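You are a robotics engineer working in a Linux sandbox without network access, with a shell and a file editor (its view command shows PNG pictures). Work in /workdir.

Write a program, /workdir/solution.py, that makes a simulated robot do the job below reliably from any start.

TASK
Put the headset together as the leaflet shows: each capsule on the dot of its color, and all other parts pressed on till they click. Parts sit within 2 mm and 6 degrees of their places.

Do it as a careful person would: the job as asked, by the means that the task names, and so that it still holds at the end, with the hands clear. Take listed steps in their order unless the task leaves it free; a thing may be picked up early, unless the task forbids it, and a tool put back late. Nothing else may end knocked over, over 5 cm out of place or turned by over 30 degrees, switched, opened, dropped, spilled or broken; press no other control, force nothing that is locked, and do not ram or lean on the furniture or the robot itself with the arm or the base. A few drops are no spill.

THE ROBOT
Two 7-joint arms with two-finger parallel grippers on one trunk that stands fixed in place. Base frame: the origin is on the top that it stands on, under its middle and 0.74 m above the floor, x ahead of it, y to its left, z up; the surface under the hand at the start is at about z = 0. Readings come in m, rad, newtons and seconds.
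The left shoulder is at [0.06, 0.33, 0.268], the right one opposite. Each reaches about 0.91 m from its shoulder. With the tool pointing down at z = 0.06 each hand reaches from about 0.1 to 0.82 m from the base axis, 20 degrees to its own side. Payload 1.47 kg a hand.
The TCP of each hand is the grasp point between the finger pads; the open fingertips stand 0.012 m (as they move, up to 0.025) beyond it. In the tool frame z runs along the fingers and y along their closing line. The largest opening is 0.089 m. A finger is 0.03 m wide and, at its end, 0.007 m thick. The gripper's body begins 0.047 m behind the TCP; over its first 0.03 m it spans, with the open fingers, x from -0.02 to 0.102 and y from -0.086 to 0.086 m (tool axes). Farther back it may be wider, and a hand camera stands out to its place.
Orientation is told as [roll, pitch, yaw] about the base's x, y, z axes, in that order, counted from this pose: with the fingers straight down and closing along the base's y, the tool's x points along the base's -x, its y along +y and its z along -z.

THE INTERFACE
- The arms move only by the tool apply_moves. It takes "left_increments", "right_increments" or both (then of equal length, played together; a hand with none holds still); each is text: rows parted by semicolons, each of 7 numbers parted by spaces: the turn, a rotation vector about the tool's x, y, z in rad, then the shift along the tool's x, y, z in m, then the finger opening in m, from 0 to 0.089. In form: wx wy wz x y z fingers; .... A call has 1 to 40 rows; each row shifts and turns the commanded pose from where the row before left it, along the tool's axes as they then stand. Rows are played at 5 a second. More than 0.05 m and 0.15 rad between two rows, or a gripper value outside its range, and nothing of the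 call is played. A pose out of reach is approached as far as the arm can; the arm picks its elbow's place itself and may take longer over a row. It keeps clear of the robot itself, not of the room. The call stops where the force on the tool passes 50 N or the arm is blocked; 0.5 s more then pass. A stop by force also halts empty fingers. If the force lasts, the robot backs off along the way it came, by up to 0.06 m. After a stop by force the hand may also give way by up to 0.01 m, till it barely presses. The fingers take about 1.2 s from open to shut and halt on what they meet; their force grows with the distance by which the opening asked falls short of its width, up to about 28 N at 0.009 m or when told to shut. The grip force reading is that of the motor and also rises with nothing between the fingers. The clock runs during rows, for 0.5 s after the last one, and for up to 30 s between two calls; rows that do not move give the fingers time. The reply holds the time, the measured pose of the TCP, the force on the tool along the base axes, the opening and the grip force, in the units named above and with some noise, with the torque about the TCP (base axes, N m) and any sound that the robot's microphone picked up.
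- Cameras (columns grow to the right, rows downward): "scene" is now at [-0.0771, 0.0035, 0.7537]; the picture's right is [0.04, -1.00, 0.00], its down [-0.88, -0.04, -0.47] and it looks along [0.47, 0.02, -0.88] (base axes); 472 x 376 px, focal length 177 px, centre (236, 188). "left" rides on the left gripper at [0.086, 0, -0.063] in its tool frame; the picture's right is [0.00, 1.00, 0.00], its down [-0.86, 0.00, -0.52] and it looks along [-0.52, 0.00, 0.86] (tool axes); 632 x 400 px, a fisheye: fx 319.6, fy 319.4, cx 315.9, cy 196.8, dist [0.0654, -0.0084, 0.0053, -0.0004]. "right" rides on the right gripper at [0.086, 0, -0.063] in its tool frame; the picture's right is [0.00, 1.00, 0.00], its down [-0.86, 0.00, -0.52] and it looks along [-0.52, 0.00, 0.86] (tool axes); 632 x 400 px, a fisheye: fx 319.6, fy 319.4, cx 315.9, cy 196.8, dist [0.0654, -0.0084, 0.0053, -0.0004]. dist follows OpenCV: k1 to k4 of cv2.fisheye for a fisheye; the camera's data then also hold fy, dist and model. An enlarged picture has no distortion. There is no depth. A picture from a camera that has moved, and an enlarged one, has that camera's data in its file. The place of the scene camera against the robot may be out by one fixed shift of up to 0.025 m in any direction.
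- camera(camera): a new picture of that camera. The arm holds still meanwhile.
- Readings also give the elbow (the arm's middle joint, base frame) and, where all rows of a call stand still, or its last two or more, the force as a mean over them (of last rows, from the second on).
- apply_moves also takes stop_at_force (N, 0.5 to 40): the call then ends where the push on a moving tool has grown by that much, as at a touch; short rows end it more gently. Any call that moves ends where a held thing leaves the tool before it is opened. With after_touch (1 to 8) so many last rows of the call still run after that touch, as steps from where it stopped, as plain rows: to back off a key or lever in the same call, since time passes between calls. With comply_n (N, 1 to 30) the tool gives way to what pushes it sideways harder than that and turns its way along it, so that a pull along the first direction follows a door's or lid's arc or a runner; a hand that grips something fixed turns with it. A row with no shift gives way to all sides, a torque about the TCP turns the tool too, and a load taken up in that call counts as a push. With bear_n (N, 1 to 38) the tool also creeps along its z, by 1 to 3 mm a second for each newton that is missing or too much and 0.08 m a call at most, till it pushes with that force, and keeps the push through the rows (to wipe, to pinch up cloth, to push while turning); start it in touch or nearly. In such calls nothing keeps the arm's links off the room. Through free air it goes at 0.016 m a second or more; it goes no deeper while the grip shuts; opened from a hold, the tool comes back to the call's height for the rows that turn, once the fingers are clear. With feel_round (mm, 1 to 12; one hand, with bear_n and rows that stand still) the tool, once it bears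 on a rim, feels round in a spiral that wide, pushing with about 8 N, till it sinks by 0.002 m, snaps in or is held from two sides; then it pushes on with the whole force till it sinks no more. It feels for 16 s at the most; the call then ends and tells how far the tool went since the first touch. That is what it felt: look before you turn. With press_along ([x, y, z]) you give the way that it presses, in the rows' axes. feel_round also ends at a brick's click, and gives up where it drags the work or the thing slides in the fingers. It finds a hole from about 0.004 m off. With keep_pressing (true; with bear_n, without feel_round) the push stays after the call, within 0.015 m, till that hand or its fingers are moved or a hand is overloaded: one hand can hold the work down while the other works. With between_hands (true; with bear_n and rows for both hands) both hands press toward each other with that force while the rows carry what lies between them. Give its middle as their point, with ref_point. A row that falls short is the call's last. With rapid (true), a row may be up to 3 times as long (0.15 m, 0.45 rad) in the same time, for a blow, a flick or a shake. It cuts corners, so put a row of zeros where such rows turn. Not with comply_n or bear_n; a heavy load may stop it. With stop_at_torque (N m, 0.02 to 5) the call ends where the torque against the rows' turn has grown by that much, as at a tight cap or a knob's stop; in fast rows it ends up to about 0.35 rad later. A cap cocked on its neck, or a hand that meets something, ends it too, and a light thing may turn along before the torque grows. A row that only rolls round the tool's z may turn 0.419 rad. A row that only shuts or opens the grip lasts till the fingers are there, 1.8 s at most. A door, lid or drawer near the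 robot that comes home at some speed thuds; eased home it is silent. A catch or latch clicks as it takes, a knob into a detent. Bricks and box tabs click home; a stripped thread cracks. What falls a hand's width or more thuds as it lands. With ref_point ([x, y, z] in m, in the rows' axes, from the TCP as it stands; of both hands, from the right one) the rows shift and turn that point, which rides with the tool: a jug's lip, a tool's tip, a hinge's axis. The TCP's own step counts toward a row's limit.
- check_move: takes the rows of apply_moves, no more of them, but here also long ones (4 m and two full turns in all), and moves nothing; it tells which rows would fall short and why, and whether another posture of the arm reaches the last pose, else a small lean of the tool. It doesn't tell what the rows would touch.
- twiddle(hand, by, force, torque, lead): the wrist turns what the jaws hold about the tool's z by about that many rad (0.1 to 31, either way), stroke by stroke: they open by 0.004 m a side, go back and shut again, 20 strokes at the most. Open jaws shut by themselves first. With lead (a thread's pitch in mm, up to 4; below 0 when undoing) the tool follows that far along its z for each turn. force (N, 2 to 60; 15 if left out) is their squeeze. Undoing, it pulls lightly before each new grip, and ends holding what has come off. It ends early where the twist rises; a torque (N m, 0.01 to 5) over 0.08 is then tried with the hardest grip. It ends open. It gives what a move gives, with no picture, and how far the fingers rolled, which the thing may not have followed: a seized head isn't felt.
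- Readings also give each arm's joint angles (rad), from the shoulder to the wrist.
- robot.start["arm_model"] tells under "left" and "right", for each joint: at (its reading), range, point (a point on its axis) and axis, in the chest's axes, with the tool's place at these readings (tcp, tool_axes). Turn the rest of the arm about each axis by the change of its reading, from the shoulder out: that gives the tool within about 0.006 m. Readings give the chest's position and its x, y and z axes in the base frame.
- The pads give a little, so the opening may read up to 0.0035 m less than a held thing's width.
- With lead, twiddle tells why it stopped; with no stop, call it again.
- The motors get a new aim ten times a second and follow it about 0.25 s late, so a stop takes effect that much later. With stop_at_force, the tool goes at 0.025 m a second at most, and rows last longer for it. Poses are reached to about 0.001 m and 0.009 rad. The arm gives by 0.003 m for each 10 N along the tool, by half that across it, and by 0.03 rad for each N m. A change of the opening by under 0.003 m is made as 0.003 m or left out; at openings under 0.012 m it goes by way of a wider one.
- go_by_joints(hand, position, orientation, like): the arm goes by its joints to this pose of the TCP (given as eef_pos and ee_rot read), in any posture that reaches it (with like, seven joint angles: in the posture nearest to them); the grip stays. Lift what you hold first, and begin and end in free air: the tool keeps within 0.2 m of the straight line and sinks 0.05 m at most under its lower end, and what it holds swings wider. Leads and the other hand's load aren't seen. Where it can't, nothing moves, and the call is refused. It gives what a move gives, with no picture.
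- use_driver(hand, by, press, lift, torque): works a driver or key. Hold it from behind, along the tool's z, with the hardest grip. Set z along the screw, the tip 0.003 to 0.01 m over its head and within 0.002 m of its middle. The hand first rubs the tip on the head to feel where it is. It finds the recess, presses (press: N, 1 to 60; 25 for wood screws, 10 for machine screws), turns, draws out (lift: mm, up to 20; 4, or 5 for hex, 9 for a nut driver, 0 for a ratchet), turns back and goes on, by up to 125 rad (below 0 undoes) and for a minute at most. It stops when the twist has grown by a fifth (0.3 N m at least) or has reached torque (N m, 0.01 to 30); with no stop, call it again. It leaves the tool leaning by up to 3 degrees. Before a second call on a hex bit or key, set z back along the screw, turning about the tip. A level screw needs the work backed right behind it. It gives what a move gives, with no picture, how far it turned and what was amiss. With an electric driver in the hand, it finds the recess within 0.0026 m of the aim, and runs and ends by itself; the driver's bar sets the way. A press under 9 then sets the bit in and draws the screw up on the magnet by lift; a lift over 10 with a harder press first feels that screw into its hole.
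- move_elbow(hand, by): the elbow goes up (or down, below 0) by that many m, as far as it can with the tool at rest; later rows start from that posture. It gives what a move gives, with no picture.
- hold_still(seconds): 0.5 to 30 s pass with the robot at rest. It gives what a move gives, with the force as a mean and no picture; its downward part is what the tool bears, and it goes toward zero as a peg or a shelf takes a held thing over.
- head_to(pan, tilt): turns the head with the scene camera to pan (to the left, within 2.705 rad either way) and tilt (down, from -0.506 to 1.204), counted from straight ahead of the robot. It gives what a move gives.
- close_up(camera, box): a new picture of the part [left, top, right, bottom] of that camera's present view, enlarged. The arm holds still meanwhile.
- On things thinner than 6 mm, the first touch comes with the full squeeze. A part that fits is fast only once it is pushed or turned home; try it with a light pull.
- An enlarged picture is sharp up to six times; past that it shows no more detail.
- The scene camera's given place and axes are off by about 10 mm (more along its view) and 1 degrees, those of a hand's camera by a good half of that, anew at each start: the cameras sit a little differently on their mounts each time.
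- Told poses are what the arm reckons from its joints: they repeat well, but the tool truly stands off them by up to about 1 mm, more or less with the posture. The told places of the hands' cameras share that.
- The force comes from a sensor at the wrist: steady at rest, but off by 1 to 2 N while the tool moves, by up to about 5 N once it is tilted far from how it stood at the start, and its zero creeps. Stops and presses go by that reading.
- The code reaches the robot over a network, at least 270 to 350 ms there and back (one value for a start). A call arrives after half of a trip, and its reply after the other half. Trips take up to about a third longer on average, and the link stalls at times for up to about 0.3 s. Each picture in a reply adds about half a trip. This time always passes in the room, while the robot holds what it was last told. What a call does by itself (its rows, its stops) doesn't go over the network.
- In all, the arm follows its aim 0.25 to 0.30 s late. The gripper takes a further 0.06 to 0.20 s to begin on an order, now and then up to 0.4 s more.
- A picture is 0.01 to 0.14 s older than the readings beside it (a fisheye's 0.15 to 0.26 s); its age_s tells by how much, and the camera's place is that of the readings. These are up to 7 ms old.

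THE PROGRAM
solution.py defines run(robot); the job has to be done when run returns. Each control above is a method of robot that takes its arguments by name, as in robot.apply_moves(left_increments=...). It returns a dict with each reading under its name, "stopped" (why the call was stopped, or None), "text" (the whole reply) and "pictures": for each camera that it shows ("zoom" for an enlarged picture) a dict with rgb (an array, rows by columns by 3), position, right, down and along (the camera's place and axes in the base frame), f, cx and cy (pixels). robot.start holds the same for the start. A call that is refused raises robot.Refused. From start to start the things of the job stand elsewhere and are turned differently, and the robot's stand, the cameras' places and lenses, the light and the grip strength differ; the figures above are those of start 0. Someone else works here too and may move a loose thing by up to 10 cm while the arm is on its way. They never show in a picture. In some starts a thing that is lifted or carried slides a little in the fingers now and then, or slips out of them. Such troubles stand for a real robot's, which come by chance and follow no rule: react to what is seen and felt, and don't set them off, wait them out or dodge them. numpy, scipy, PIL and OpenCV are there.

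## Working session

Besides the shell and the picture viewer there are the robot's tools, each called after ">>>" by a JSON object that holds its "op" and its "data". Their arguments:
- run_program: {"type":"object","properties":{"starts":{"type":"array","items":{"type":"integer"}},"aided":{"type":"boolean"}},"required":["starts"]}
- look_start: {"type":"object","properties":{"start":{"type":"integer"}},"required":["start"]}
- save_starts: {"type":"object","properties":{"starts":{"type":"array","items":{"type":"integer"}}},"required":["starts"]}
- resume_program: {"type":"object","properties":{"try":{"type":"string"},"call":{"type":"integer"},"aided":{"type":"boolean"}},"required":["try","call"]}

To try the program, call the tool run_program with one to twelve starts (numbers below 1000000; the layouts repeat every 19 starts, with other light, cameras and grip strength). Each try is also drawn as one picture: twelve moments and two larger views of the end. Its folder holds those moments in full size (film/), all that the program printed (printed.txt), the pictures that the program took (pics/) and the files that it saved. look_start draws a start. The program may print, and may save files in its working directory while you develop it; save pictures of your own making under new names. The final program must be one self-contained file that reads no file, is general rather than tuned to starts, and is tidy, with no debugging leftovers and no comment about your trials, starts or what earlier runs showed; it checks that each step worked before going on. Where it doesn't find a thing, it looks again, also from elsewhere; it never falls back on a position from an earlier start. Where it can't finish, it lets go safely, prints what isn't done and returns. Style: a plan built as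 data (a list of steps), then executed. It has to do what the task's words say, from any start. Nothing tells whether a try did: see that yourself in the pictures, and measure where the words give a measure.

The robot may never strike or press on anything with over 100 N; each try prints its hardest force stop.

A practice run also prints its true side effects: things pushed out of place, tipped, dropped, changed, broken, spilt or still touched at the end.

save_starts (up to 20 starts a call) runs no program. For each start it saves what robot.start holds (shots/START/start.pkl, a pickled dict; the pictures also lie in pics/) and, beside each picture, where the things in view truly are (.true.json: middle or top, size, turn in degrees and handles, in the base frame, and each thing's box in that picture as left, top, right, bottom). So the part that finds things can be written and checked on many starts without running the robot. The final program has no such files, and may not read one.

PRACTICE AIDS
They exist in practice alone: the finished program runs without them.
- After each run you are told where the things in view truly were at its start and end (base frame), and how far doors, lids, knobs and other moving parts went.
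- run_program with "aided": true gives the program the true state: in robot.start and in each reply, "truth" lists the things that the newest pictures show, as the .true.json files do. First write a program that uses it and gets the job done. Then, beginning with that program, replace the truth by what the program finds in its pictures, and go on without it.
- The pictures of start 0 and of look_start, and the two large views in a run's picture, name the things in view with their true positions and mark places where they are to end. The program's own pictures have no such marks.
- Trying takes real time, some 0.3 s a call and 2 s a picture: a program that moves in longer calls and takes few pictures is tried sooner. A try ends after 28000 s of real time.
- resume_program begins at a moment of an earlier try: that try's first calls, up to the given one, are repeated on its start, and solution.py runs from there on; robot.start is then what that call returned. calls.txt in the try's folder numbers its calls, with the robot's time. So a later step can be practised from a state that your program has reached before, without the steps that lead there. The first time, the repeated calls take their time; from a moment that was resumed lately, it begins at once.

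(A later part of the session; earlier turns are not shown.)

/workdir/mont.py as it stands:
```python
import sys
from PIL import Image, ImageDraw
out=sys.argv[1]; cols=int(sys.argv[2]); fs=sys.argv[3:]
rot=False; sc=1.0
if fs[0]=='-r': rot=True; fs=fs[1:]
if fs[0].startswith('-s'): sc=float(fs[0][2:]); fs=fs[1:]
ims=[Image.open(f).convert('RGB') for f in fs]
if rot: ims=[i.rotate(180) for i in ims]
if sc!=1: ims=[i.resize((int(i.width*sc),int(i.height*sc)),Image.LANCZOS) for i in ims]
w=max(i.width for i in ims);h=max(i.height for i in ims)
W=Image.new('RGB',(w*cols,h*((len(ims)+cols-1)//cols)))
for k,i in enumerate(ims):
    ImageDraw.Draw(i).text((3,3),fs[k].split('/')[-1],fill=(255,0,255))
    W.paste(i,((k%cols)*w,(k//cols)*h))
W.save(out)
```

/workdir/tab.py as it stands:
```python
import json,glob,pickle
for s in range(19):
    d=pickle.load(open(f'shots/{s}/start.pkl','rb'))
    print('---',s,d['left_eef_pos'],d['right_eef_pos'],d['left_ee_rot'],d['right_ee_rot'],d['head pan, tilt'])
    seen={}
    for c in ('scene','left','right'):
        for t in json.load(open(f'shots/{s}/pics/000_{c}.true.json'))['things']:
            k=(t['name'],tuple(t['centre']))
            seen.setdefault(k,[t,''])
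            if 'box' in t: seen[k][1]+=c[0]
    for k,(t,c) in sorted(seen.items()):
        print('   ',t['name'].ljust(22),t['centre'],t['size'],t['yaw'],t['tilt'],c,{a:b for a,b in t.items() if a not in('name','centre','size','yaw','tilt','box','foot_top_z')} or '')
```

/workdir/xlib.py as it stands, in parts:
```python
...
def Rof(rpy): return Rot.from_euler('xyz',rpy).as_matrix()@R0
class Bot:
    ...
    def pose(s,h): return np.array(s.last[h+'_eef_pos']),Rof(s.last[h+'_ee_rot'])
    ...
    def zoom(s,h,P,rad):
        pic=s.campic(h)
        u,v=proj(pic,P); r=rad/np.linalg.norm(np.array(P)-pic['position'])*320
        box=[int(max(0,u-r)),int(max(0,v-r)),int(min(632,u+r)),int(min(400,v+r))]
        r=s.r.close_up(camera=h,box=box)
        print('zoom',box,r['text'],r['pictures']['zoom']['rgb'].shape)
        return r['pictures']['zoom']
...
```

```bash
cd /workdir; sed -i 's/for s in range(19):/import sys\nfor s in map(int,sys.argv[1:]):/' tab.py; python3 tab.py 19 38 31 | cut -c1-110; python3 - <<'E'
import pickle,numpy as np
from xlib import *
for s in [0,19,38,1,20,2,3,4,5,6]:
    d=pickle.load(open(f'shots/{s}/start.pkl','rb'))
    o=[]
    for h in('left','right'):
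        p=d['pictures'][h];R=Rof(d[h+'_ee_rot'])
        o.append((R.T@(p['position']-d[h+'_eef_pos'])).round(4)); o.append((R.T@p['along']).round(4))
    print(s,*o)
import re,json,glob
L=open('runs/004_start0/printed.txt').read().split('\n')
zs=sorted(glob.glob('runs/004_start0/pics/*zoom.json'));k=0
for l in L:
    m=re.match(r'(\w+) goal .* got (\[.*?\]) (\[.*?\])',l)
    if m: h=m[1];p=np.array(eval(m[2]));R=Rof(eval(m[3]))
    if l.startswith('zoom'):
        j=json.load(open(zs[k]));k+=1
        print(h,zs[k-1][-13:-10],(R.T@(j['position']-p)).round(4),(R.T@j['along']).round(4),(R.T@j['right']).round(4))
E
```

```text
--- 19 [0.4376, 0.1513, 0.2787] [0.4139, -0.2076, 0.2478] [0.0, 0.0, 0.0] [0.0, -0.002, 0.0] [0.012, 1.093]
    blue speaker capsule   [0.187, -0.134, 0.009] [0.028, 0.028, 0.017] 113.0 0 slr 
    ear cushion            [0.16, -0.242, 0.008] [0.057, 0.057, 0.017] -151.0 0 slr 
    ear cushion            [0.335, 0.202, 0.008] [0.057, 0.057, 0.017] -130.0 0 slr 
    foam windscreen        [0.373, -0.193, 0.012] [0.02, 0.02, 0.023] 4.0 0 lr 
    headset frame          [0.395, 0.019, 0.009] [0.168, 0.2, 0.018] -89.0 0 slr 
    headset leaflet        [0.622, 0.022, 0.133] [0.42, 0.193, 0.265] -90.0 0 slr 
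    microphone boom        [0.5, 0.349, 0.012] [0.068, 0.09, 0.024] -83.0 0 slr 
    red speaker capsule    [0.255, 0.237, 0.009] [0.028, 0.028, 0.017] 66.0 0 slr 
    speaker grille         [0.327, -0.118, 0.008] [0.047, 0.047, 0.017] 78.0 0 slr 
    speaker grille         [0.48, -0.251, 0.008] [0.047, 0.047, 0.017] -62.0 0 slr 
--- 38 [0.4713, 0.2198, 0.2534] [0.4087, -0.2162, 0.2971] [0.0, 0.0, 0.0] [0.0, 0.0, -0.002] [0.082, 1.084]
    blue speaker capsule   [0.187, -0.134, 0.009] [0.028, 0.028, 0.017] 113.0 0 slr 
    ear cushion            [0.16, -0.242, 0.008] [0.057, 0.057, 0.017] -151.0 0 sr 
    ear cushion            [0.335, 0.202, 0.008] [0.057, 0.057, 0.017] -130.0 0 slr 
    foam windscreen        [0.373, -0.193, 0.012] [0.02, 0.02, 0.023] 4.0 0 lr 
    headset frame          [0.395, 0.019, 0.009] [0.168, 0.2, 0.018] -89.0 0 slr 
    headset leaflet        [0.622, 0.022, 0.133] [0.42, 0.193, 0.265] -90.0 0 slr 
    microphone boom        [0.5, 0.349, 0.012] [0.068, 0.09, 0.024] -83.0 0 slr 
    red speaker capsule    [0.255, 0.237, 0.009] [0.028, 0.028, 0.017] 66.0 0 slr 
    speaker grille         [0.327, -0.118, 0.008] [0.047, 0.047, 0.017] 78.0 0 slr 
    speaker grille         [0.48, -0.251, 0.008] [0.047, 0.047, 0.017] -62.0 0 slr 
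--- 31 [0.3579, 0.4812, 0.2452] [0.3878, 0.0553, 0.343] [0.0, 0.0, 0.0] [0.0, 0.0, 0.0] [0.541, 1.054]
    blue speaker capsule   [0.225, 0.145, 0.009] [0.028, 0.028, 0.017] 177.0 0 slr 
    ear cushion            [0.321, 0.225, 0.008] [0.057, 0.057, 0.017] 126.0 0 slr 
    ear cushion            [0.638, 0.272, 0.008] [0.057, 0.057, 0.017] -30.0 0 sr 
    foam windscreen        [0.134, 0.014, 0.012] [0.02, 0.02, 0.023] 127.0 0 r 
    headset frame          [0.444, 0.52, 0.009] [0.168, 0.2, 0.018] -20.0 0 slr 
    headset leaflet        [0.5, -0.071, 0.133] [0.42, 0.193, 0.265] -125.0 0 slr 
    microphone boom        [0.559, 0.339, 0.012] [0.068, 0.09, 0.024] 50.0 0 slr 
    red speaker capsule    [0.267, 0.334, 0.009] [0.028, 0.028, 0.017] -56.0 0 lr 
    speaker grille         [0.245, 0.264, 0.008] [0.047, 0.047, 0.017] 93.0 0 slr 
    speaker grille         [0.483, 0.224, 0.008] [0.047, 0.047, 0.017] -23.0 0 slr 
0 [ 0.0856 -0.0005 -0.0629] [-5.166e-01  2.000e-04  8.562e-01] [ 0.0866  0.0003 -0.0642] [-5.169e-01  3.000e-04  8.561e-01]
19 [ 0.0858 -0.001  -0.0629] [-5.178e-01 -2.000e-04  8.556e-01] [ 0.0862  0.0006 -0.0643] [-0.5169 -0.0009  0.856 ]
38 [ 0.0858  0.0009 -0.0627] [-5.158e-01  7.000e-04  8.567e-01] [ 0.0864 -0.0003 -0.0644] [-5.156e-01  6.000e-04  8.568e-01]
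1 [ 0.086   0.0005 -0.063 ] [-5.167e-01  5.000e-04  8.563e-01] [ 0.0861 -0.0004 -0.0644] [-5.174e-01  4.000e-04  8.558e-01]
20 [ 0.0868 -0.0002 -0.0627] [-5.164e-01  8.000e-04  8.563e-01] [ 0.0854  0.     -0.0645] [-5.162e-01  2.000e-04  8.565e-01]
2 [ 0.0852  0.0001 -0.0628] [-5.174e-01 -1.000e-04  8.558e-01] [ 0.0868 -0.     -0.0643] [-5.175e-01  1.000e-04  8.556e-01]
3 [ 0.0871 -0.0001 -0.0631] [-5.169e-01  1.000e-04  8.560e-01] [ 0.0859 -0.0001 -0.064 ] [-5.171e-01 -4.000e-04  8.560e-01]
4 [ 0.0857  0.0005 -0.063 ] [-0.5182  0.0015  0.8552] [ 0.0861 -0.0004 -0.0639] [-0.518   0.001   0.8553]
5 [ 0.0865 -0.0007 -0.063 ] [-5.176e-01 -3.000e-04  8.556e-01] [ 0.086   0.0006 -0.0644] [-5.171e-01 -6.000e-04  8.559e-01]
6 [ 0.0855  0.0002 -0.0629] [-0.5166  0.0009  0.8563] [ 0.0867 -0.0002 -0.0642] [-5.163e-01  8.000e-04  8.563e-01]
left 003 [ 0.0854 -0.0002 -0.0631] [-5.179e-01  2.000e-04  8.554e-01] [1.3e-03 1.0e+00 6.0e-04]
left 006 [ 0.0854 -0.0007 -0.0633] [-5.168e-01 -1.000e-04  8.561e-01] [1.2e-03 1.0e+00 8.0e-04]
left 007 [ 0.0855 -0.0008 -0.0634] [-5.168e-01 -1.000e-04  8.561e-01] [1.3e-03 1.0e+00 9.0e-04]
left 009 [ 0.0852 -0.0006 -0.0626] [-0.5166  0.0017  0.8563] [ 0.0016  1.     -0.001 ]
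left 012 [ 0.0856 -0.0007 -0.0624] [-0.5159  0.0014  0.8567] [ 7.0e-04  1.0e+00 -1.1e-03]
left 014 [ 0.0855  0.0006 -0.0626] [-5.158e-01  4.000e-04  8.567e-01] [ 6.0000e-04  1.0001e+00 -0.0000e+00]
left 018 [ 0.0853 -0.0004 -0.0634] [-5.174e-01  2.000e-04  8.558e-01] [8.e-04 1.e+00 2.e-04]
left 020 [ 0.085  -0.0006 -0.0631] [-5.165e-01  4.000e-04  8.563e-01] [1.e-03 1.e+00 1.e-04]
left 023 [ 0.0855 -0.0003 -0.0623] [-5.167e-01  3.000e-04  8.562e-01] [1.1e-03 1.0e+00 3.0e-04]
left 027 [ 0.0856 -0.0006 -0.0631] [-5.17e-01  6.00e-04  8.56e-01] [1.5e-03 1.0e+00 2.0e-04]
left 029 [ 0.085  -0.0006 -0.0628] [-0.517   0.0019  0.8559] [ 0.0011  1.     -0.0015]
left 032 [ 0.0854  0.0008 -0.0626] [-0.5167 -0.0012  0.8562] [-7.000e-04  9.999e-01  1.000e-03]
left 036 [ 0.0853 -0.0006 -0.0631] [-5.161e-01 -5.000e-04  8.565e-01] [-5.e-04  1.e+00  1.e-04]
left 038 [ 0.0851 -0.0003 -0.0631] [-5.155e-01  5.000e-04  8.568e-01] [-0.e+00  1.e+00 -6.e-04]
left 041 [ 0.0856 -0.0005 -0.0624] [-0.5159  0.0011  0.8567] [ 9.e-04  1.e+00 -7.e-04]
left 045 [ 0.0865 -0.0008 -0.0631] [-0.5181  0.0012  0.8554] [-2.0000e-04  1.0001e+00 -1.5000e-03]
left 048 [ 0.0855  0.0002 -0.0623] [-5.169e-01  5.000e-04  8.561e-01] [ 8.000e-04  9.999e-01 -0.000e+00]
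right 052 [ 0.0872  0.0003 -0.064 ] [-0.5177  0.0014  0.8555] [ 9.0e-04  1.0e+00 -1.1e-03]
right 054 [ 0.0865  0.0001 -0.0642] [-0.515   0.0012  0.8572] [ 3.0e-04  1.0e+00 -1.1e-03]
right 057 [ 0.0863  0.0004 -0.064 ] [-5.152e-01  1.000e-04  8.570e-01] [-2.e-04  1.e+00 -2.e-04]
right 060 [ 0.0871  0.0004 -0.064 ] [-5.168e-01  5.000e-04  8.561e-01] [1.3e-03 1.0e+00 2.0e-04]
right 063 [ 0.0863  0.0002 -0.0642] [-5.159e-01  2.000e-04  8.567e-01] [5.e-04 1.e+00 1.e-04]
right 066 [ 0.0855  0.0005 -0.0643] [-0.5159  0.0017  0.8566] [ 4.0e-04  1.0e+00 -1.6e-03]
```

```bash
mkdir -p /workdir/dev; cd /workdir
cat > dev/meas.py <<'E'
import sys,json,numpy as np,cv2
sys.path.insert(0,'/workdir')
from scipy.spatial.transform import Rotation as Rot
def load(path):
    j=json.load(open(path+'.json'))
    for k in('position','right','down','along','dist'):
        if k in j:j[k]=np.array(j[k])
    j['rgb']=cv2.imread(path+'.png')[:,:,::-1].copy()
    return j
def rect(pic,z,x0,y0,half,res,yaw=0,cal=None):
    """top view: image up = +x (turned by yaw), image left = +y"""
    n=int(2*half/res)
    a=(n/2-np.arange(n))*res
    X,Y=np.meshgrid(a,a,indexing='ij')
    c,s=np.cos(yaw),np.sin(yaw)
    P=np.stack([x0+c*X-s*Y,y0+s*X+c*Y,X*0+z],-1)
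    A=np.array([pic['right'],pic['down'],pic['along']])
    q=(P-pic['position'])@A.T
    if cal is not None: q=(q-cal[:3])@Rot.from_rotvec(cal[3:]).as_matrix()
    u=pic['cx']+pic['f']*q[...,0]/q[...,2];v=pic['cy']+pic['f']*q[...,1]/q[...,2]
    return cv2.remap(pic['rgb'],u.astype('f4'),v.astype('f4'),cv2.INTER_LINEAR)
E
cat > dev/edge.py <<'E'
import math
import cv2
import numpy as np
from scipy.spatial.transform import Rotation
MM=1e-3
UP=np.array([0.,0,1])
def unit(v): return v/(np.linalg.norm(v,axis=-1,keepdims=True)+1e-12)
class Shape:
    def __init__(s):
        s.e=np.zeros((0,13)); s.solids=[]
    def add(s,p,t,n1,n2,sharp):
        p=np.atleast_2d(p)
        s.e=np.vstack([s.e,np.hstack([p]+[np.broadcast_to(unit(np.asarray(a,float)),p.shape) for a in(t,n1,n2)]+[np.full((len(p),1),float(sharp))])])
    def ring(s,r,z,at=(0,0),n=48,n1=(0,1),n2=(0,1),sharp=True):
        a=(np.arange(n)+0.5)*2*np.pi/n
        o=np.stack([np.cos(a),np.sin(a),0*a],1)
        s.add(o*r+[*at,z],np.cross(UP,o),o*n1[0]+UP*n1[1],o*n2[0]+UP*n2[1],sharp)
        return s
    def lathe(s,prof,at=(0,0),smooth=(),n=72,closed=False):
        prof=np.array(prof,float)
        d=np.roll(prof,-1,0)-prof
        nr=unit(np.stack([d[:,1],-d[:,0]],1))
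        a=np.arange(n)*2*np.pi/n
        dirs=lambda a:np.stack([np.cos(a),np.sin(a),0*a],1)
        for i,(r,z) in enumerate(prof):
            if r>0: s.ring(r,z,at,n,nr[i-1],nr[i],i not in smooth)
            if abs(d[i,1])>2.0 and max(r,r+d[i,0])>0:
                k=max(2,int(round(abs(d[i,1])/1.5)))
                for t in (np.arange(k)+.5)/k:
                    rr,zz=prof[i]+t*d[i]
                    s.add(dirs(a)*rr+[*at,zz],dirs(a)*d[i,0]+UP*d[i,1],dirs(a-np.pi/n)*nr[i,0]+UP*nr[i,1],dirs(a+np.pi/n)*nr[i,0]+UP*nr[i,1],False)
        s.solids.append(('lathe',prof,np.array(at,float)))
        return s
    def line(s,a,b,n1=UP,n2=UP,sharp=True,k=None,gap=1.5):
        a,b=np.array(a,float),np.array(b,float)
        k=k or max(1,int(round(np.linalg.norm(b-a)/gap)))
        t=((np.arange(k)+.5)/k)[:,None]
        s.add(a+t*(b-a),b-a,n1,n2,sharp)
        return s
    def prism(s,poly,z0,z1,gap=1.5):
        poly=np.array(poly,float)
        d=np.roll(poly,-1,0)-poly
        nr=unit(np.stack([d[:,1],-d[:,0],0*d[:,0]],1))
        for i,p in enumerate(poly):
            s.line([*p,z1],[*(p+d[i]),z1],nr[i],UP,gap=gap)
            s.line([*p,z0],[*(p+d[i]),z0],nr[i],-UP,gap=gap)
            s.line([*p,z0],[*p,z1],nr[i-1],nr[i],nr[i-1]@nr[i]<0.6,gap=gap)
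        s.solids.append(('prism',poly,(z0,z1)))
        return s
    def inside(s,P):
        out=np.zeros(P.shape[:-1],bool)
        for kind,poly,arg in s.solids:
            if kind=='lathe': x,y,ok=np.hypot(P[...,0]-arg[0],P[...,1]-arg[1])+1e-6,P[...,2],True
            else: x,y,ok=P[...,0],P[...,1],(P[...,2]>arg[0])&(P[...,2]<arg[1])
            ok=ok&(x>poly[:,0].min())&(x<poly[:,0].max())&(y>poly[:,1].min())&(y<poly[:,1].max())
            x,y=x[ok],y[ok];m=np.zeros(len(x),bool)
            for (x0,y0),(x1,y1) in zip(poly,np.roll(poly,-1,0)):
                if y0!=y1: m^=((y0>y)!=(y1>y))&(x<x0+(y-y0)*(x1-x0)/(y1-y0))
            out[ok]|=m
        return out
    def visible(s,eye):
        v=eye-s.e[:,:3]
        f1,f2=(v*s.e[:,6:9]).sum(1)>0,(v*s.e[:,9:12]).sum(1)>0
        idx=np.flatnonzero((f1^f2)|((s.e[:,12]>0)&f1))
        e=s.e[idx]
        start=e[:,:3]+0.15*unit(e[:,6:9]+e[:,9:12])
        steps=np.r_[0,np.geomspace(0.4,70,36)]
        hid=s.inside(start[:,None]+unit(v[idx])[:,None]*steps[None,:,None]).any(1)
        return idx[~hid]
class View:
    def __init__(s,pic):
        s.pic=pic
        A=np.array([pic['right'],pic['down'],pic['along']],float)
        u,_,vt=np.linalg.svd(A); s.A0=u@vt; s.C0=np.array(pic['position'])*1000
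        s.img=cv2.GaussianBlur(np.log(pic['rgb'].astype('f4')+20),(0,0),0.9)
        s.setcal(np.zeros(6))
    def setcal(s,c):
        s.A=Rotation.from_rotvec(c[3:]*0.01).as_matrix().T@s.A0; s.C=s.C0+s.A0.T@c[:3]
    def project(s,P):
        q=(P-s.C)@s.A.T
        return q[...,:2]/q[...,2:]*s.pic['f']+[s.pic['cx'],s.pic['cy']]
    def peaks(s,uv,nrm,reach):
        k=np.arange(-reach-1,reach+1.01,0.5)
        tan=np.stack([-nrm[:,1],nrm[:,0]],1)
        prof=0
        for t in(-2,0,2):
            m=(uv[:,None]+nrm[:,None]*k[None,:,None]+tan[:,None]*t).astype('f4')
            prof=prof+cv2.remap(s.img,m[...,0],m[...,1],cv2.INTER_CUBIC,borderMode=cv2.BORDER_REPLICATE)/3
        g=np.linalg.norm(prof[:,2:]-prof[:,:-2],axis=2); k=k[1:-1]
        pk=(g[:,1:-1]>g[:,:-2])&(g[:,1:-1]>=g[:,2:])
        sc=np.where(pk,np.minimum(g[:,1:-1],0.08)*np.exp(-0.5*(k[1:-1]/(0.5*reach))**2),0)
        j=sc.argmax(1)+1;i=np.arange(len(uv))
        a,b,c=g[i,j-1],g[i,j],g[i,j+1]
        off=k[j]+0.5*np.clip(0.5*(a-c)/np.minimum(a-2*b+c,-1e-9),-1,1)
        return off,np.where(sc.max(1)>0,b,0)
def place(P,pose):
    c,s=math.cos(pose[3]),math.sin(pose[3])
    return P@np.array([[c,s,0],[-s,c,0],[0,0,1]])+pose[:3]
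def unplace(P,pose):
    c,s=math.cos(pose[3]),math.sin(pose[3])
    return (P-pose[:3])@np.array([[c,s,0],[-s,c,0],[0,0,1]]).T
E
cat > dev/g1.py <<'E'
from meas import *
R='/workdir/runs/004_start0/pics/'
def grid(im,half,res,step):
    n=im.shape[0]
    for k in np.arange(-int(half/step),int(half/step)+1):
        p=int(round(n/2-k*step/res))
        cv2.line(im,(p,0),(p,n),(0,255,0) if k else (255,0,0),1);cv2.line(im,(0,p),(n,p),(0,255,0) if k else(255,0,0),1)
    return im
a=rect(load(R+'003_zoom'),0.009,0.395,0.019,0.11,0.00022,np.radians(1))
b=rect(load(R+'036_zoom'),0.009,0.5,0.349,0.055,0.00011,np.radians(7))
g=lambda im,*k:cv2.addWeighted(im,0.75,grid(im.copy(),*k),0.25,0)
cv2.imwrite('/workdir/pics/m.png',np.hstack([g(a,0.11,0.00022,0.01),g(b,0.055,0.00011,0.01)])[:,:,::-1])
E
cd dev; python3 g1.py
```

```text
(no output)
```

View /workdir/pics/m.png

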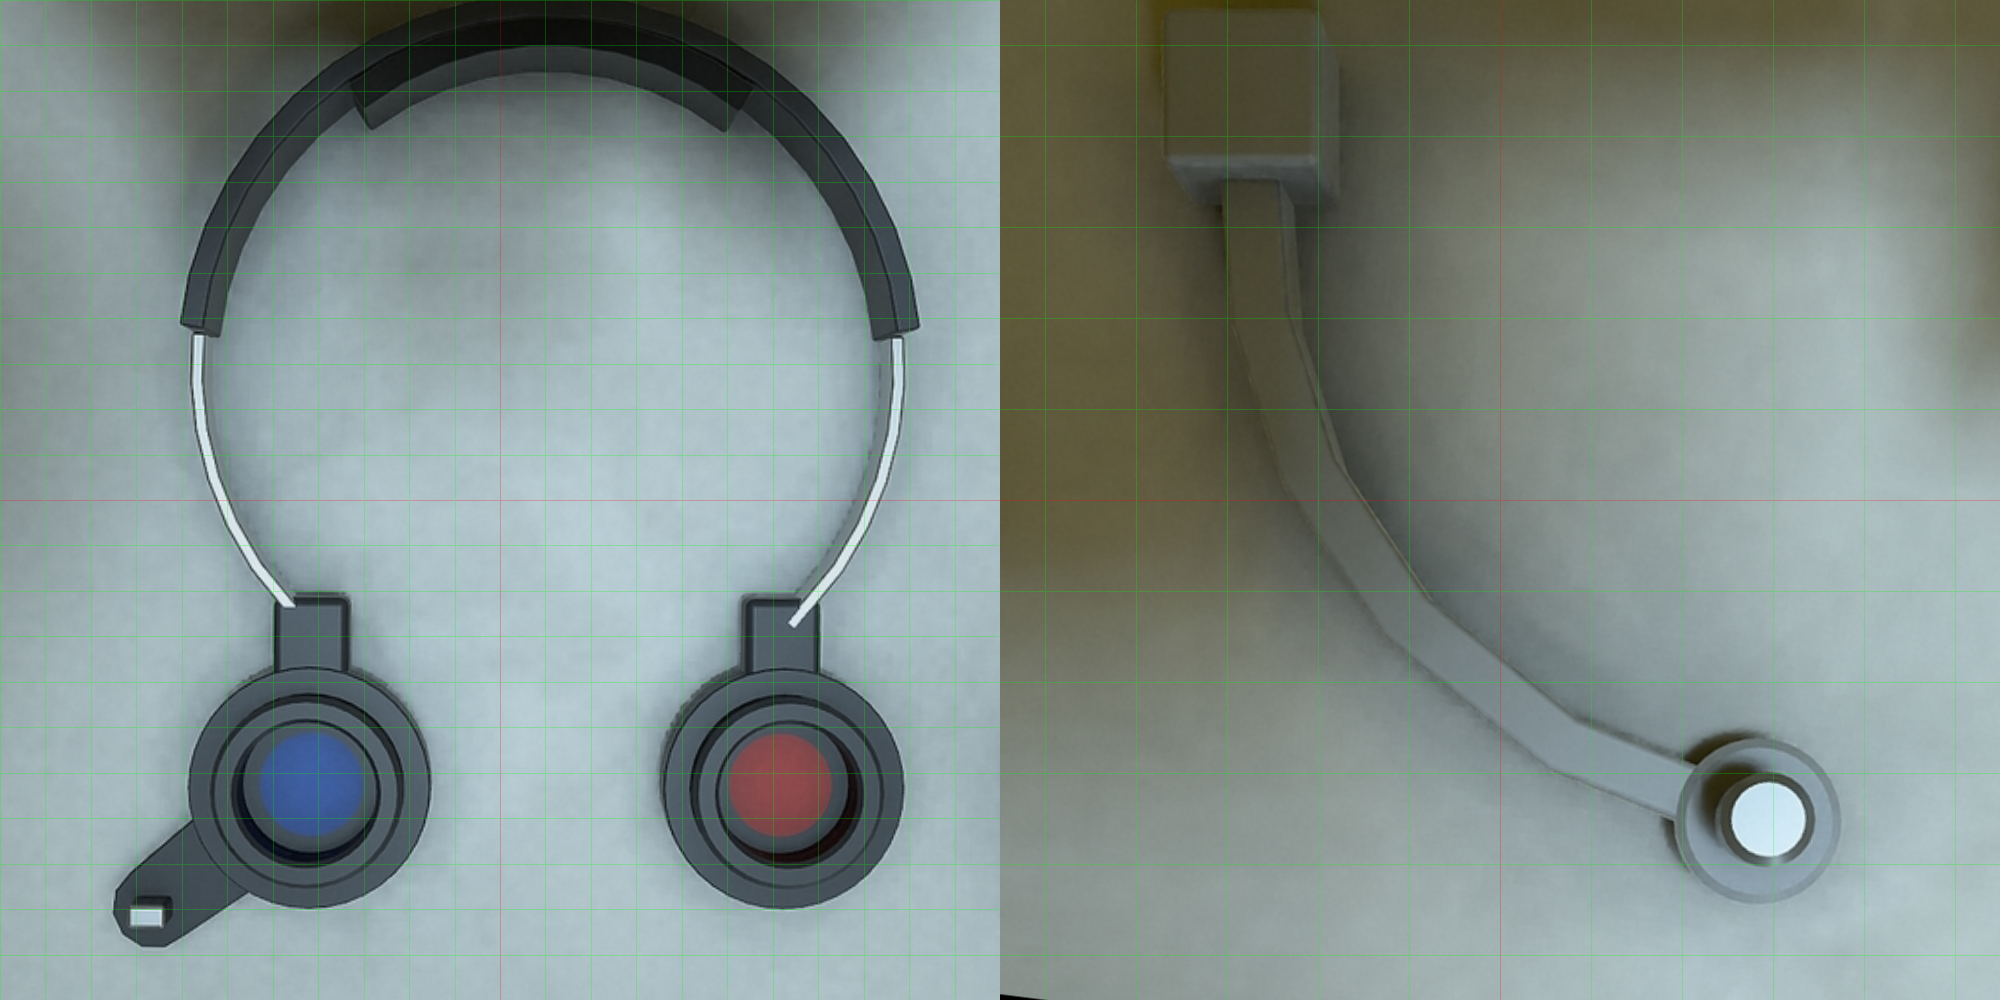

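```bash
cd /workdir/dev; cat > bundle.py <<'E'
from meas import *
from edge import *
def bundle(items,par,free,reaches=(14,10,8,6,4,3,3,3),verbose=True,viewsig=0.15,prior={}):
    """items: (view, camname, builder(par)->Shape, posename). par: dict name->float"""
    par=dict(par)
    for i,it in enumerate(items):
        for a in 'xyz': par.setdefault(f'v{id(it[0])}{a}',0.)
    vfree=sorted({f'v{id(it[0])}{a}' for it in items for a in 'xyz'})
    p0=dict(par)
    def pts(par,it,cache,idx=None):
        v,cam,build,pn=it
        if build not in cache: cache[build]=build(par)
        sh=cache[build]
        v.setcal(np.array([par[cam+str(k)] for k in range(6)]))
        pose=np.array([par[pn+k] for k in('x','y','z')]+[par[pn+'a']*0.01])
        pose[:3]+=[par[f'v{id(v)}{a}'] for a in 'xyz']
        if idx is None: idx=sh.visible(unplace(v.C,pose))
        e=sh.e[idx]
        return idx,v.project(place(e[:,:3],pose)),v.project(place(e[:,:3]+0.1*e[:,3:6],pose)),len(sh.e)
    names=list(free)+vfree
    for reach in reaches:
        cache={};obs=[]
        for it in items:
            idx,uv,uv2,n=pts(par,it,cache)
            t=unit(uv2-uv);nr=np.stack([-t[:,1],t[:,0]],1)
            h,w=it[0].img.shape[:2]
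            ok=(uv>4).all(1)&(uv[:,0]<w-5)&(uv[:,1]<h-5)
            idx,uv,nr=idx[ok],uv[ok],nr[ok]
            off,st=it[0].peaks(uv,nr,reach)
            wt=np.clip((st-0.012)/0.04,0,1)
            obs.append((idx,uv,nr,off,wt,n))
        r=np.concatenate([o[3] for o in obs]);w0=np.concatenate([o[4] for o in obs])
        J=np.zeros((len(r),len(names)));offs=np.cumsum([0]+[len(o[0]) for o in obs])
        for k,nm in enumerate(names):
            q=dict(par);q[nm]+=1e-3
            isdim='_' in nm
            c2={} if isdim else cache
            for j,(it,o) in enumerate(zip(items,obs)):
                if not isdim and not(nm.startswith(f'v{id(it[0])}') or nm[:-1] in(it[1],it[3])): continue
                _,uv,_,n=pts(q,it,c2,o[0])
                if n!=o[5]: continue
                J[offs[j]:offs[j+1],k]=((uv-o[1])*o[2]).sum(1)/1e-3
        d=np.zeros(len(names))
        sig=np.array([viewsig if n in vfree else prior.get(n,3.0) for n in names])
        cur=np.array([par[n]-p0[n] for n in names])
        for _ in range(8):
            e=r-J@d;w=w0/(1+(e/(0.2*reach))**2)**2/25
            d=np.linalg.solve(J.T@(J*w[:,None])+np.diag(1/sig**2),J.T@(w*r)-cur/sig**2)
        for n,x in zip(names,d): par[n]+=x
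        e=r-J@d
        if verbose: print('reach',reach,'inl',np.round([((abs(e)<1)&(w0>0.3))[a:b].mean() for a,b in zip(offs[:-1],offs[1:])],2))
    cov=np.linalg.inv(J.T@(J*w[:,None])+np.diag(1/sig**2))
    print(' '.join(f'{n}={par[n]:.2f}({np.sqrt(cov[k,k]):.2f})' for k,n in enumerate(names) if n not in vfree))
    print('view offs',[[round(par[f'v{id(it[0])}{a}'],2) for a in 'xyz'] for it in items])
    ims={}
    cache={}
    for it in items:
        idx,uv,uv2,n=pts(par,it,cache)
        im=ims.setdefault(id(it[0]),np.clip(255*(it[0].pic['rgb']/255.)**0.6,0,255).astype('u1'))
        t=unit(uv2-uv);nr=np.stack([-t[:,1],t[:,0]],1)
        off,st=it[0].peaks(uv,nr,3)
        for p,o,s in zip(uv,off,st):
            cv2.circle(im,tuple((p*16).round().astype(int).tolist()),16,(0,255,0) if abs(o)<1 and s>0.02 else (255,0,255),-1,cv2.LINE_AA,4)
    return par,list(ims.values())
def sheet(ims,cols,out='/workdir/pics/m.png',sc=1.0):
    ims=[cv2.resize(i[::-1,::-1],None,fx=sc,fy=sc,interpolation=cv2.INTER_AREA) for i in ims]
    ims+=[ims[0]*0]*(-len(ims)%cols)
    cv2.imwrite(out,np.vstack([np.hstack(ims[i:i+cols]) for i in range(0,len(ims),cols)])[:,:,::-1])
E
cat > g2.py <<'E'
from bundle import *
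import pickle
R='/workdir/runs/004_start0/pics/'
V=lambda n:View(load(R+n+'_zoom'))
def frame(p):
    s=Shape()
    for sx in(-1,1):
        at=(sx*p['f_half'],0)
        s.lathe([(0,p['f_z0']),(p['f_R'],p['f_z0']),(p['f_R'],p['f_h']),(p['f_Rb'],p['f_h']),(p['f_Rb'],p['f_hb1']),(p['f_Rb2'],p['f_hb']),(p['f_Ri2'],p['f_hb']),(p['f_Ri'],p['f_hi1']),(p['f_Ri'],p['f_fl']),(0,p['f_fl'])],at)
        s.ring(p['f_dot'],p['f_dz'],at,72)
    return s
par=dict(f_half=51,f_z0=0,f_R=26.5,f_h=9,f_Rb=21,f_hb1=13,f_Rb2=20,f_hb=14,f_Ri2=16,f_Ri=15,f_hi1=13,f_fl=4,f_dot=11.3,f_dz=4.2,
 Fx=332,Fy=9,Fz=0,Fa=-155.3,**{f'L{k}':0. for k in range(6)})
# hand picked points for a first calibration (picture turned by 180 deg)
pk={'003':[((-51,0,4),(215,471)),((51,0,4),(466,466))],'006':[((-51,0,4),(440,259))],'007':[((51,0,4),(400,325))],'009':[((-51,0,4),(440,259)),((-51,0,14),(446,236))],'012':[((-51,0,14),(438,216))],'014':[((-51,0,14),(326,187))]}
views={n:V(n) for n in pk}
from scipy.optimize import least_squares
def res(x):
    o=[]
    for n,l in pk.items():
        views[n].setcal(x[:6])
        for P,uv in l: o+=list(views[n].project(place(np.array(P,float)*[x[9]/51,1,1],np.array([x[6],x[7],0,x[8]])))-(631-np.array(uv)))
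    return np.r_[o,x[:3]*0.3,x[3:6]]
r=least_squares(res,[0,0,0,0,0,0,332,9,-1.553,51]);print(r.x.round(2),r.fun.round(1))
x=r.x
par.update({f'L{k}':x[k] for k in range(6)},Fx=x[6],Fy=x[7],Fa=x[8]*100,f_half=x[9])
items=[(v,'L',frame,'F') for v in views.values()]
par,ims=bundle(items,par,[k for k in par if k not in('f_z0',)],reaches=(10,8,6,4,3,3),prior={'Fz':0.5})
pickle.dump(par,open('par_frame.pkl','wb'))
sheet(ims,3)
E
time python3 g2.py
```

```text
[ 3.7200e+00 -4.0000e-01  1.3220e+01  8.0000e-01 -1.0700e+00 -1.0000e-01
  3.3201e+02  8.3800e+00 -1.5600e+00  5.0500e+01] [-0.3  1.4 -1.6  1.2  0.9 -1.9  0.5 -0.3  0.2 -8.1 -0.8  9.5 -0.4 -0.1
  0.2 -0.3  1.1 -0.1  4.   0.8 -1.1 -0.1]
reach 10 inl [0.79 0.77 0.55 0.43 0.53 0.59]
reach 8 inl [0.94 0.97 0.79 0.73 0.69 0.65]
reach 6 inl [0.93 0.97 0.79 0.75 0.69 0.65]
reach 4 inl [0.93 0.95 0.79 0.75 0.69 0.64]
reach 3 inl [0.93 0.94 0.78 0.75 0.68 0.65]
reach 3 inl [0.93 0.94 0.78 0.75 0.68 0.66]
f_half=49.99(0.14) f_R=25.45(0.09) f_h=8.48(0.17) f_Rb=19.96(0.08) f_hb1=12.67(0.18) f_Rb2=19.77(0.11) f_hb=13.91(0.17) f_Ri2=15.43(0.06) f_Ri=14.41(0.06) f_hi1=12.88(0.17) f_fl=5.20(0.21) f_dot=10.98(0.06) f_dz=5.13(0.19) Fx=331.93(0.26) Fy=8.68(0.34) Fz=-0.01(0.27) Fa=-155.67(0.25) L0=2.91(0.51) L1=-1.06(0.37) L2=13.59(0.58) L3=0.58(0.11) L4=-0.82(0.19) L5=-0.12(0.22)
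view offs [[np.float64(0.0), np.float64(0.01), np.float64(-0.01)], [np.float64(0.04), np.float64(-0.05), np.float64(0.01)], [np.float64(-0.03), np.float64(-0.02), np.float64(0.02)], [np.float64(0.01), np.float64(0.02), np.float64(-0.01)], [np.float64(-0.01), np.float64(0.06), np.float64(-0.04)], [np.float64(-0.01), np.float64(-0.02), np.float64(0.03)]]
real	0m3.250s
user	0m3.319s
sys	0m0.271s
```

View /workdir/pics/m.png

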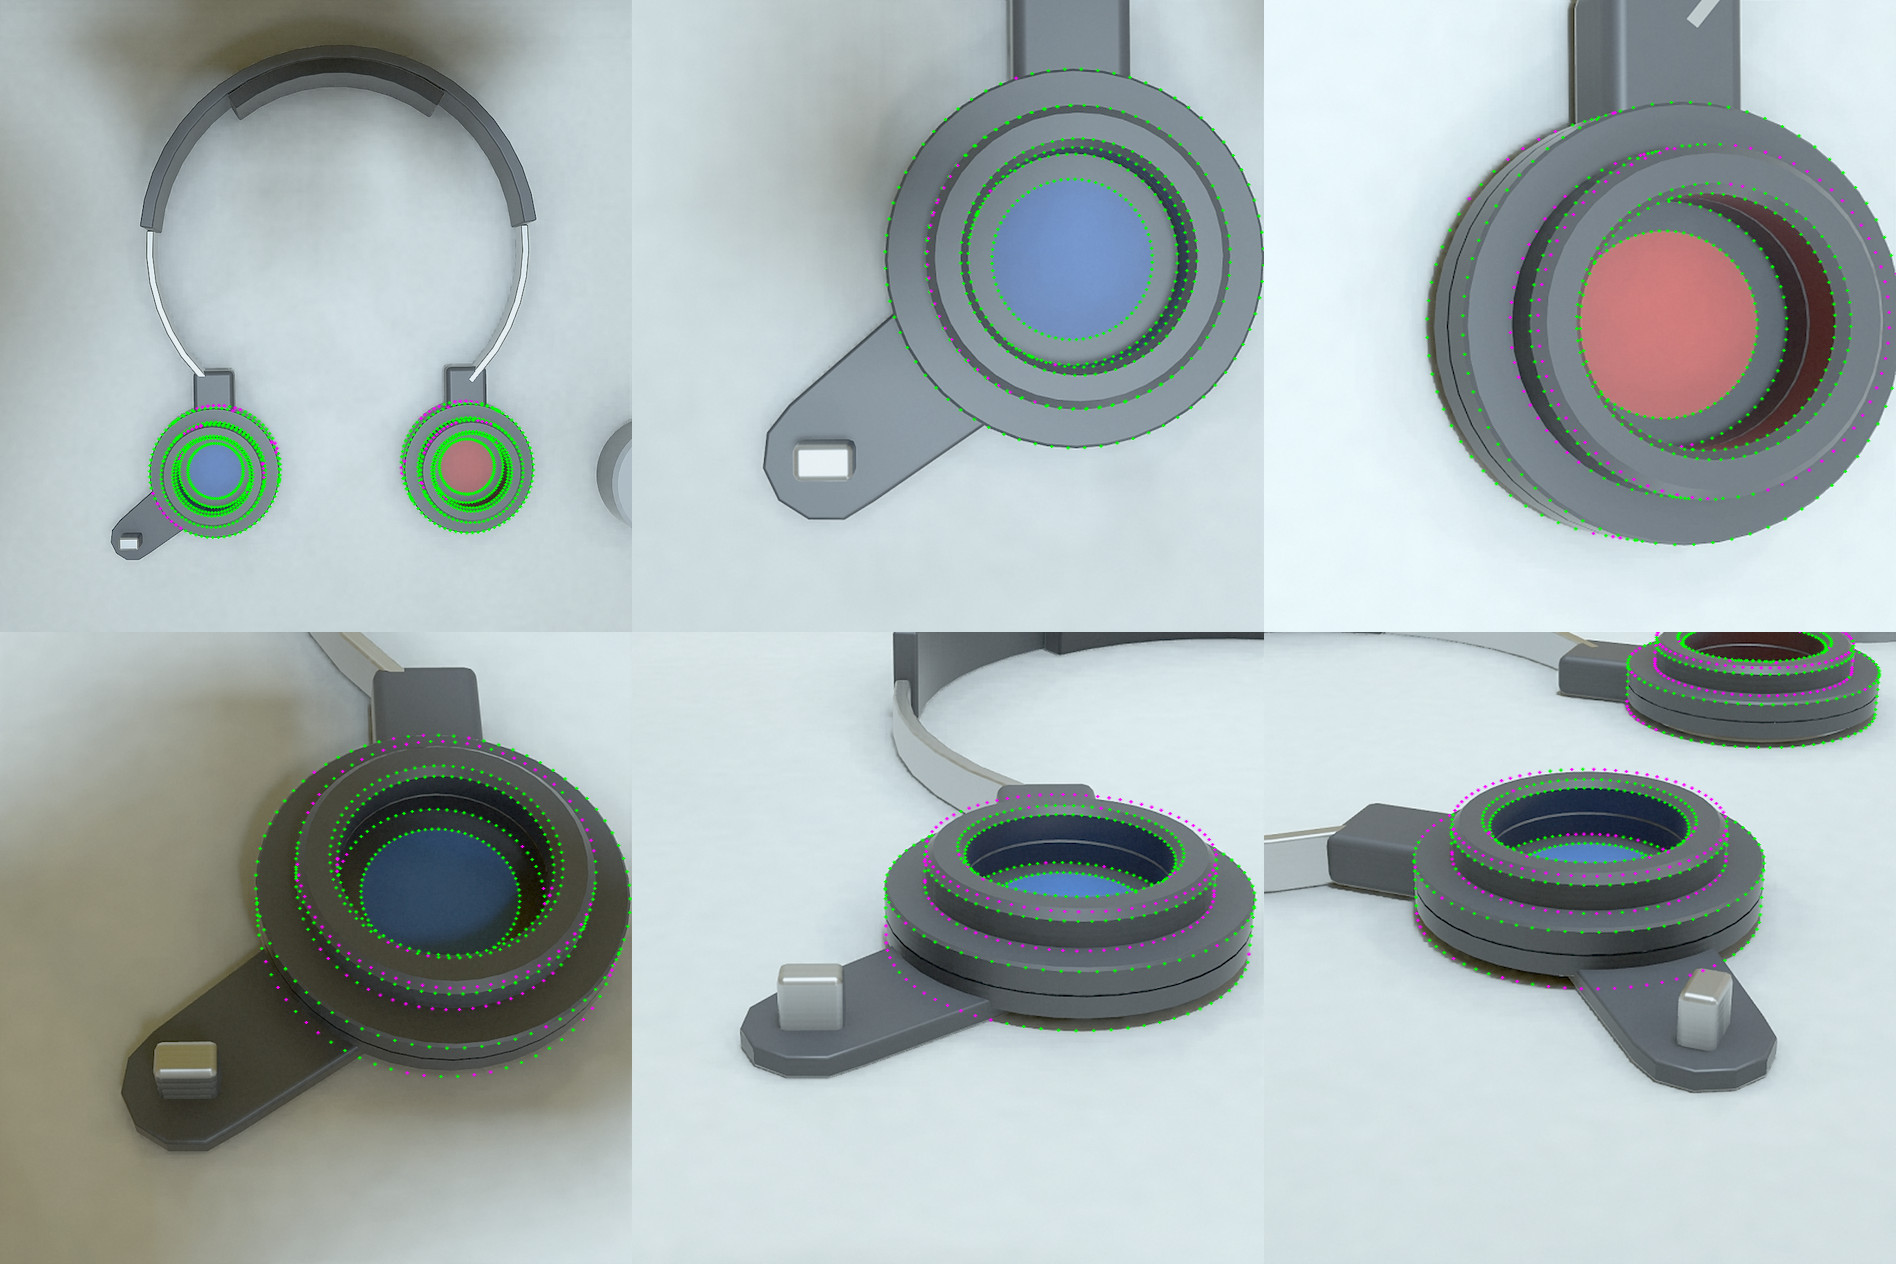

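```bash
cd /workdir/dev; cat > g3.py <<'E'
from bundle import *
import pickle
R='/workdir/runs/004_start0/pics/'
V=lambda n:View(load(R+n+'_zoom'))
par=pickle.load(open('par_frame.pkl','rb'))
cal=np.array([par[f'L{k}'] for k in range(6)]);F=np.array([par['Fx'],par['Fy'],0,par['Fa']/100])
def ray(n,uv):
    v=V(n);v.setcal(cal);u=631-np.array(uv,float)
    return v.C,unit(v.A.T@[(u[0]-v.pic['cx'])/v.pic['f'],(u[1]-v.pic['cy'])/v.pic['f'],1])
def back(n,uv,z):
    C,d=ray(n,uv);return C+d*(z-C[2])/d[2]
def tri(l):
    A=0;b=0
    for n,uv in l:
        C,d=ray(n,uv);M=np.eye(3)-np.outer(d,d);A=A+M;b=b+M@C
    return np.linalg.solve(A,b)
np.set_printoptions(precision=2,suppress=True)
print('peg top',unplace(tri([('006',(191,463)),('009',(185,424)),('012',(178,337)),('014',(442,350))]),F))
print('peg foot',unplace(tri([('012',(210,398)),('014',(453,418))]),F),unplace(tri([('012',(148,398)),('009',(163,464))]),F))
print('lug',[unplace(back('006',p,4),F)[:2] for p in[(260,316),(152,408),(135,432),(131,465),(146,497),(177,519),(213,519),(352,425)]])
print('lug vertex top/bot',unplace(tri([('006',(213,519)),('012',(195,430))]),F),unplace(tri([('009',(207,518)),('012',(195,445))]),F))
print('peg corners',[unplace(back('006',p,12),F)[:2] for p in[(162,445),(221,445),(221,481),(162,481)]])
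print('neck',[unplace(back('003',p,9),F)[:2] for p in[(194,369),(234,369),(445,365),(486,365)]],unplace(tri([('009',(474,37)),('012',(460,153))]),F))
print('band',[unplace(back('003',p,18),F)[:2] for p in[(140,229),(153,231),(338,44),(338,58),(536,219),(524,221),(338,73),(233,108),(441,105)]])
print('wire',[unplace(back('003',p,9),F)[:2] for p in[(149,250),(165,320),(202,375),(525,250),(510,320),(473,380)]])
blk=tri([('036',(167,136)),('038',(169,162)),('041',(177,226)),('045',(408,213)),('048',(85,284))]);print('block top',blk)
pin=tri([('036',(490,483)),('038',(513,441)),('041',(519,331)),('045',(190,353)),('048',(577,257))]);print('pin top',pin)
B=np.array([*blk[:2],0,np.radians(-83)])
print('pin',unplace(pin,B),'corners',[unplace(back('036',p,blk[2]),B)[:2] for p in[(122,101),(203,92),(214,173),(130,184)]])
print('arm top',unplace(tri([('036',(176,183)),('041',(179,258)),('048',(113,312))]),B))
print('arm',[unplace(back('036',p,9),B)[:2] for p in[(176,183),(187,257),(226,336),(288,403),(377,458),(441,474)]])
print('caps',tri([('018',(332,290)),('020',(334,229)),('023',(352,209))]))
E
python3 g3.py | sed 's/array//g'
```

```text
peg top [-83.93 -26.99   9.93]
peg foot [-80.98 -27.69   0.21] [-87.62 -28.91   2.44]
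lug [([-74.62,  -7.55]), ([-89.54, -20.05]), ([-91.9 , -23.32]), ([-92.49, -27.84]), ([-90.48, -32.25]), ([-86.26, -35.32]), ([-81.32, -35.37]), ([-62.11, -22.65])]
lug vertex top/bot [-81.65 -35.68   2.04] [-81.81 -35.26  -0.35]
peg corners [([-87.39, -24.35]), ([-79.64, -24.43]), ([-79.68, -29.16]), ([-87.43, -29.08])]
neck [([-57.05,  40.81]), ([-41.4 ,  40.55]), ([41.35, 40.72]), ([57.45, 40.44])] [-42.45  38.76   7.82]
band [([-75.09,  94.85]), ([-70.19,  94.02]), ([  0.97, 163.61]), ([  0.88, 158.32]), ([75.07, 96.28]), ([70.49, 95.6 ]), ([  0.79, 152.66]), ([-39.15, 140.02]), ([ 39.63, 140.  ])]
wire [([-73.81,  87.65]), ([-68.05,  60.18]), ([-53.96,  38.41]), ([73.44, 85.31]), ([67.15, 57.95]), ([52.26, 34.64])]
block top [533.86 379.2   12.35]
pin top [467.14 318.66  23.99]
pin [ 51.96 -73.6   23.99] corners [([-7.38,  7.52]), ([8.13, 7.42]), ([ 8.5 , -8.58]), ([-7.52, -8.78])]
arm top [ 0.12 -8.18  8.85]
arm [([ 0.44, -8.45]), ([  1.  , -23.16]), ([  6.75, -39.32]), ([ 17.02, -53.57]), ([ 32.55, -66.07]), ([ 44.22, -70.59])]
caps [255.53 236.38  16.99]
```

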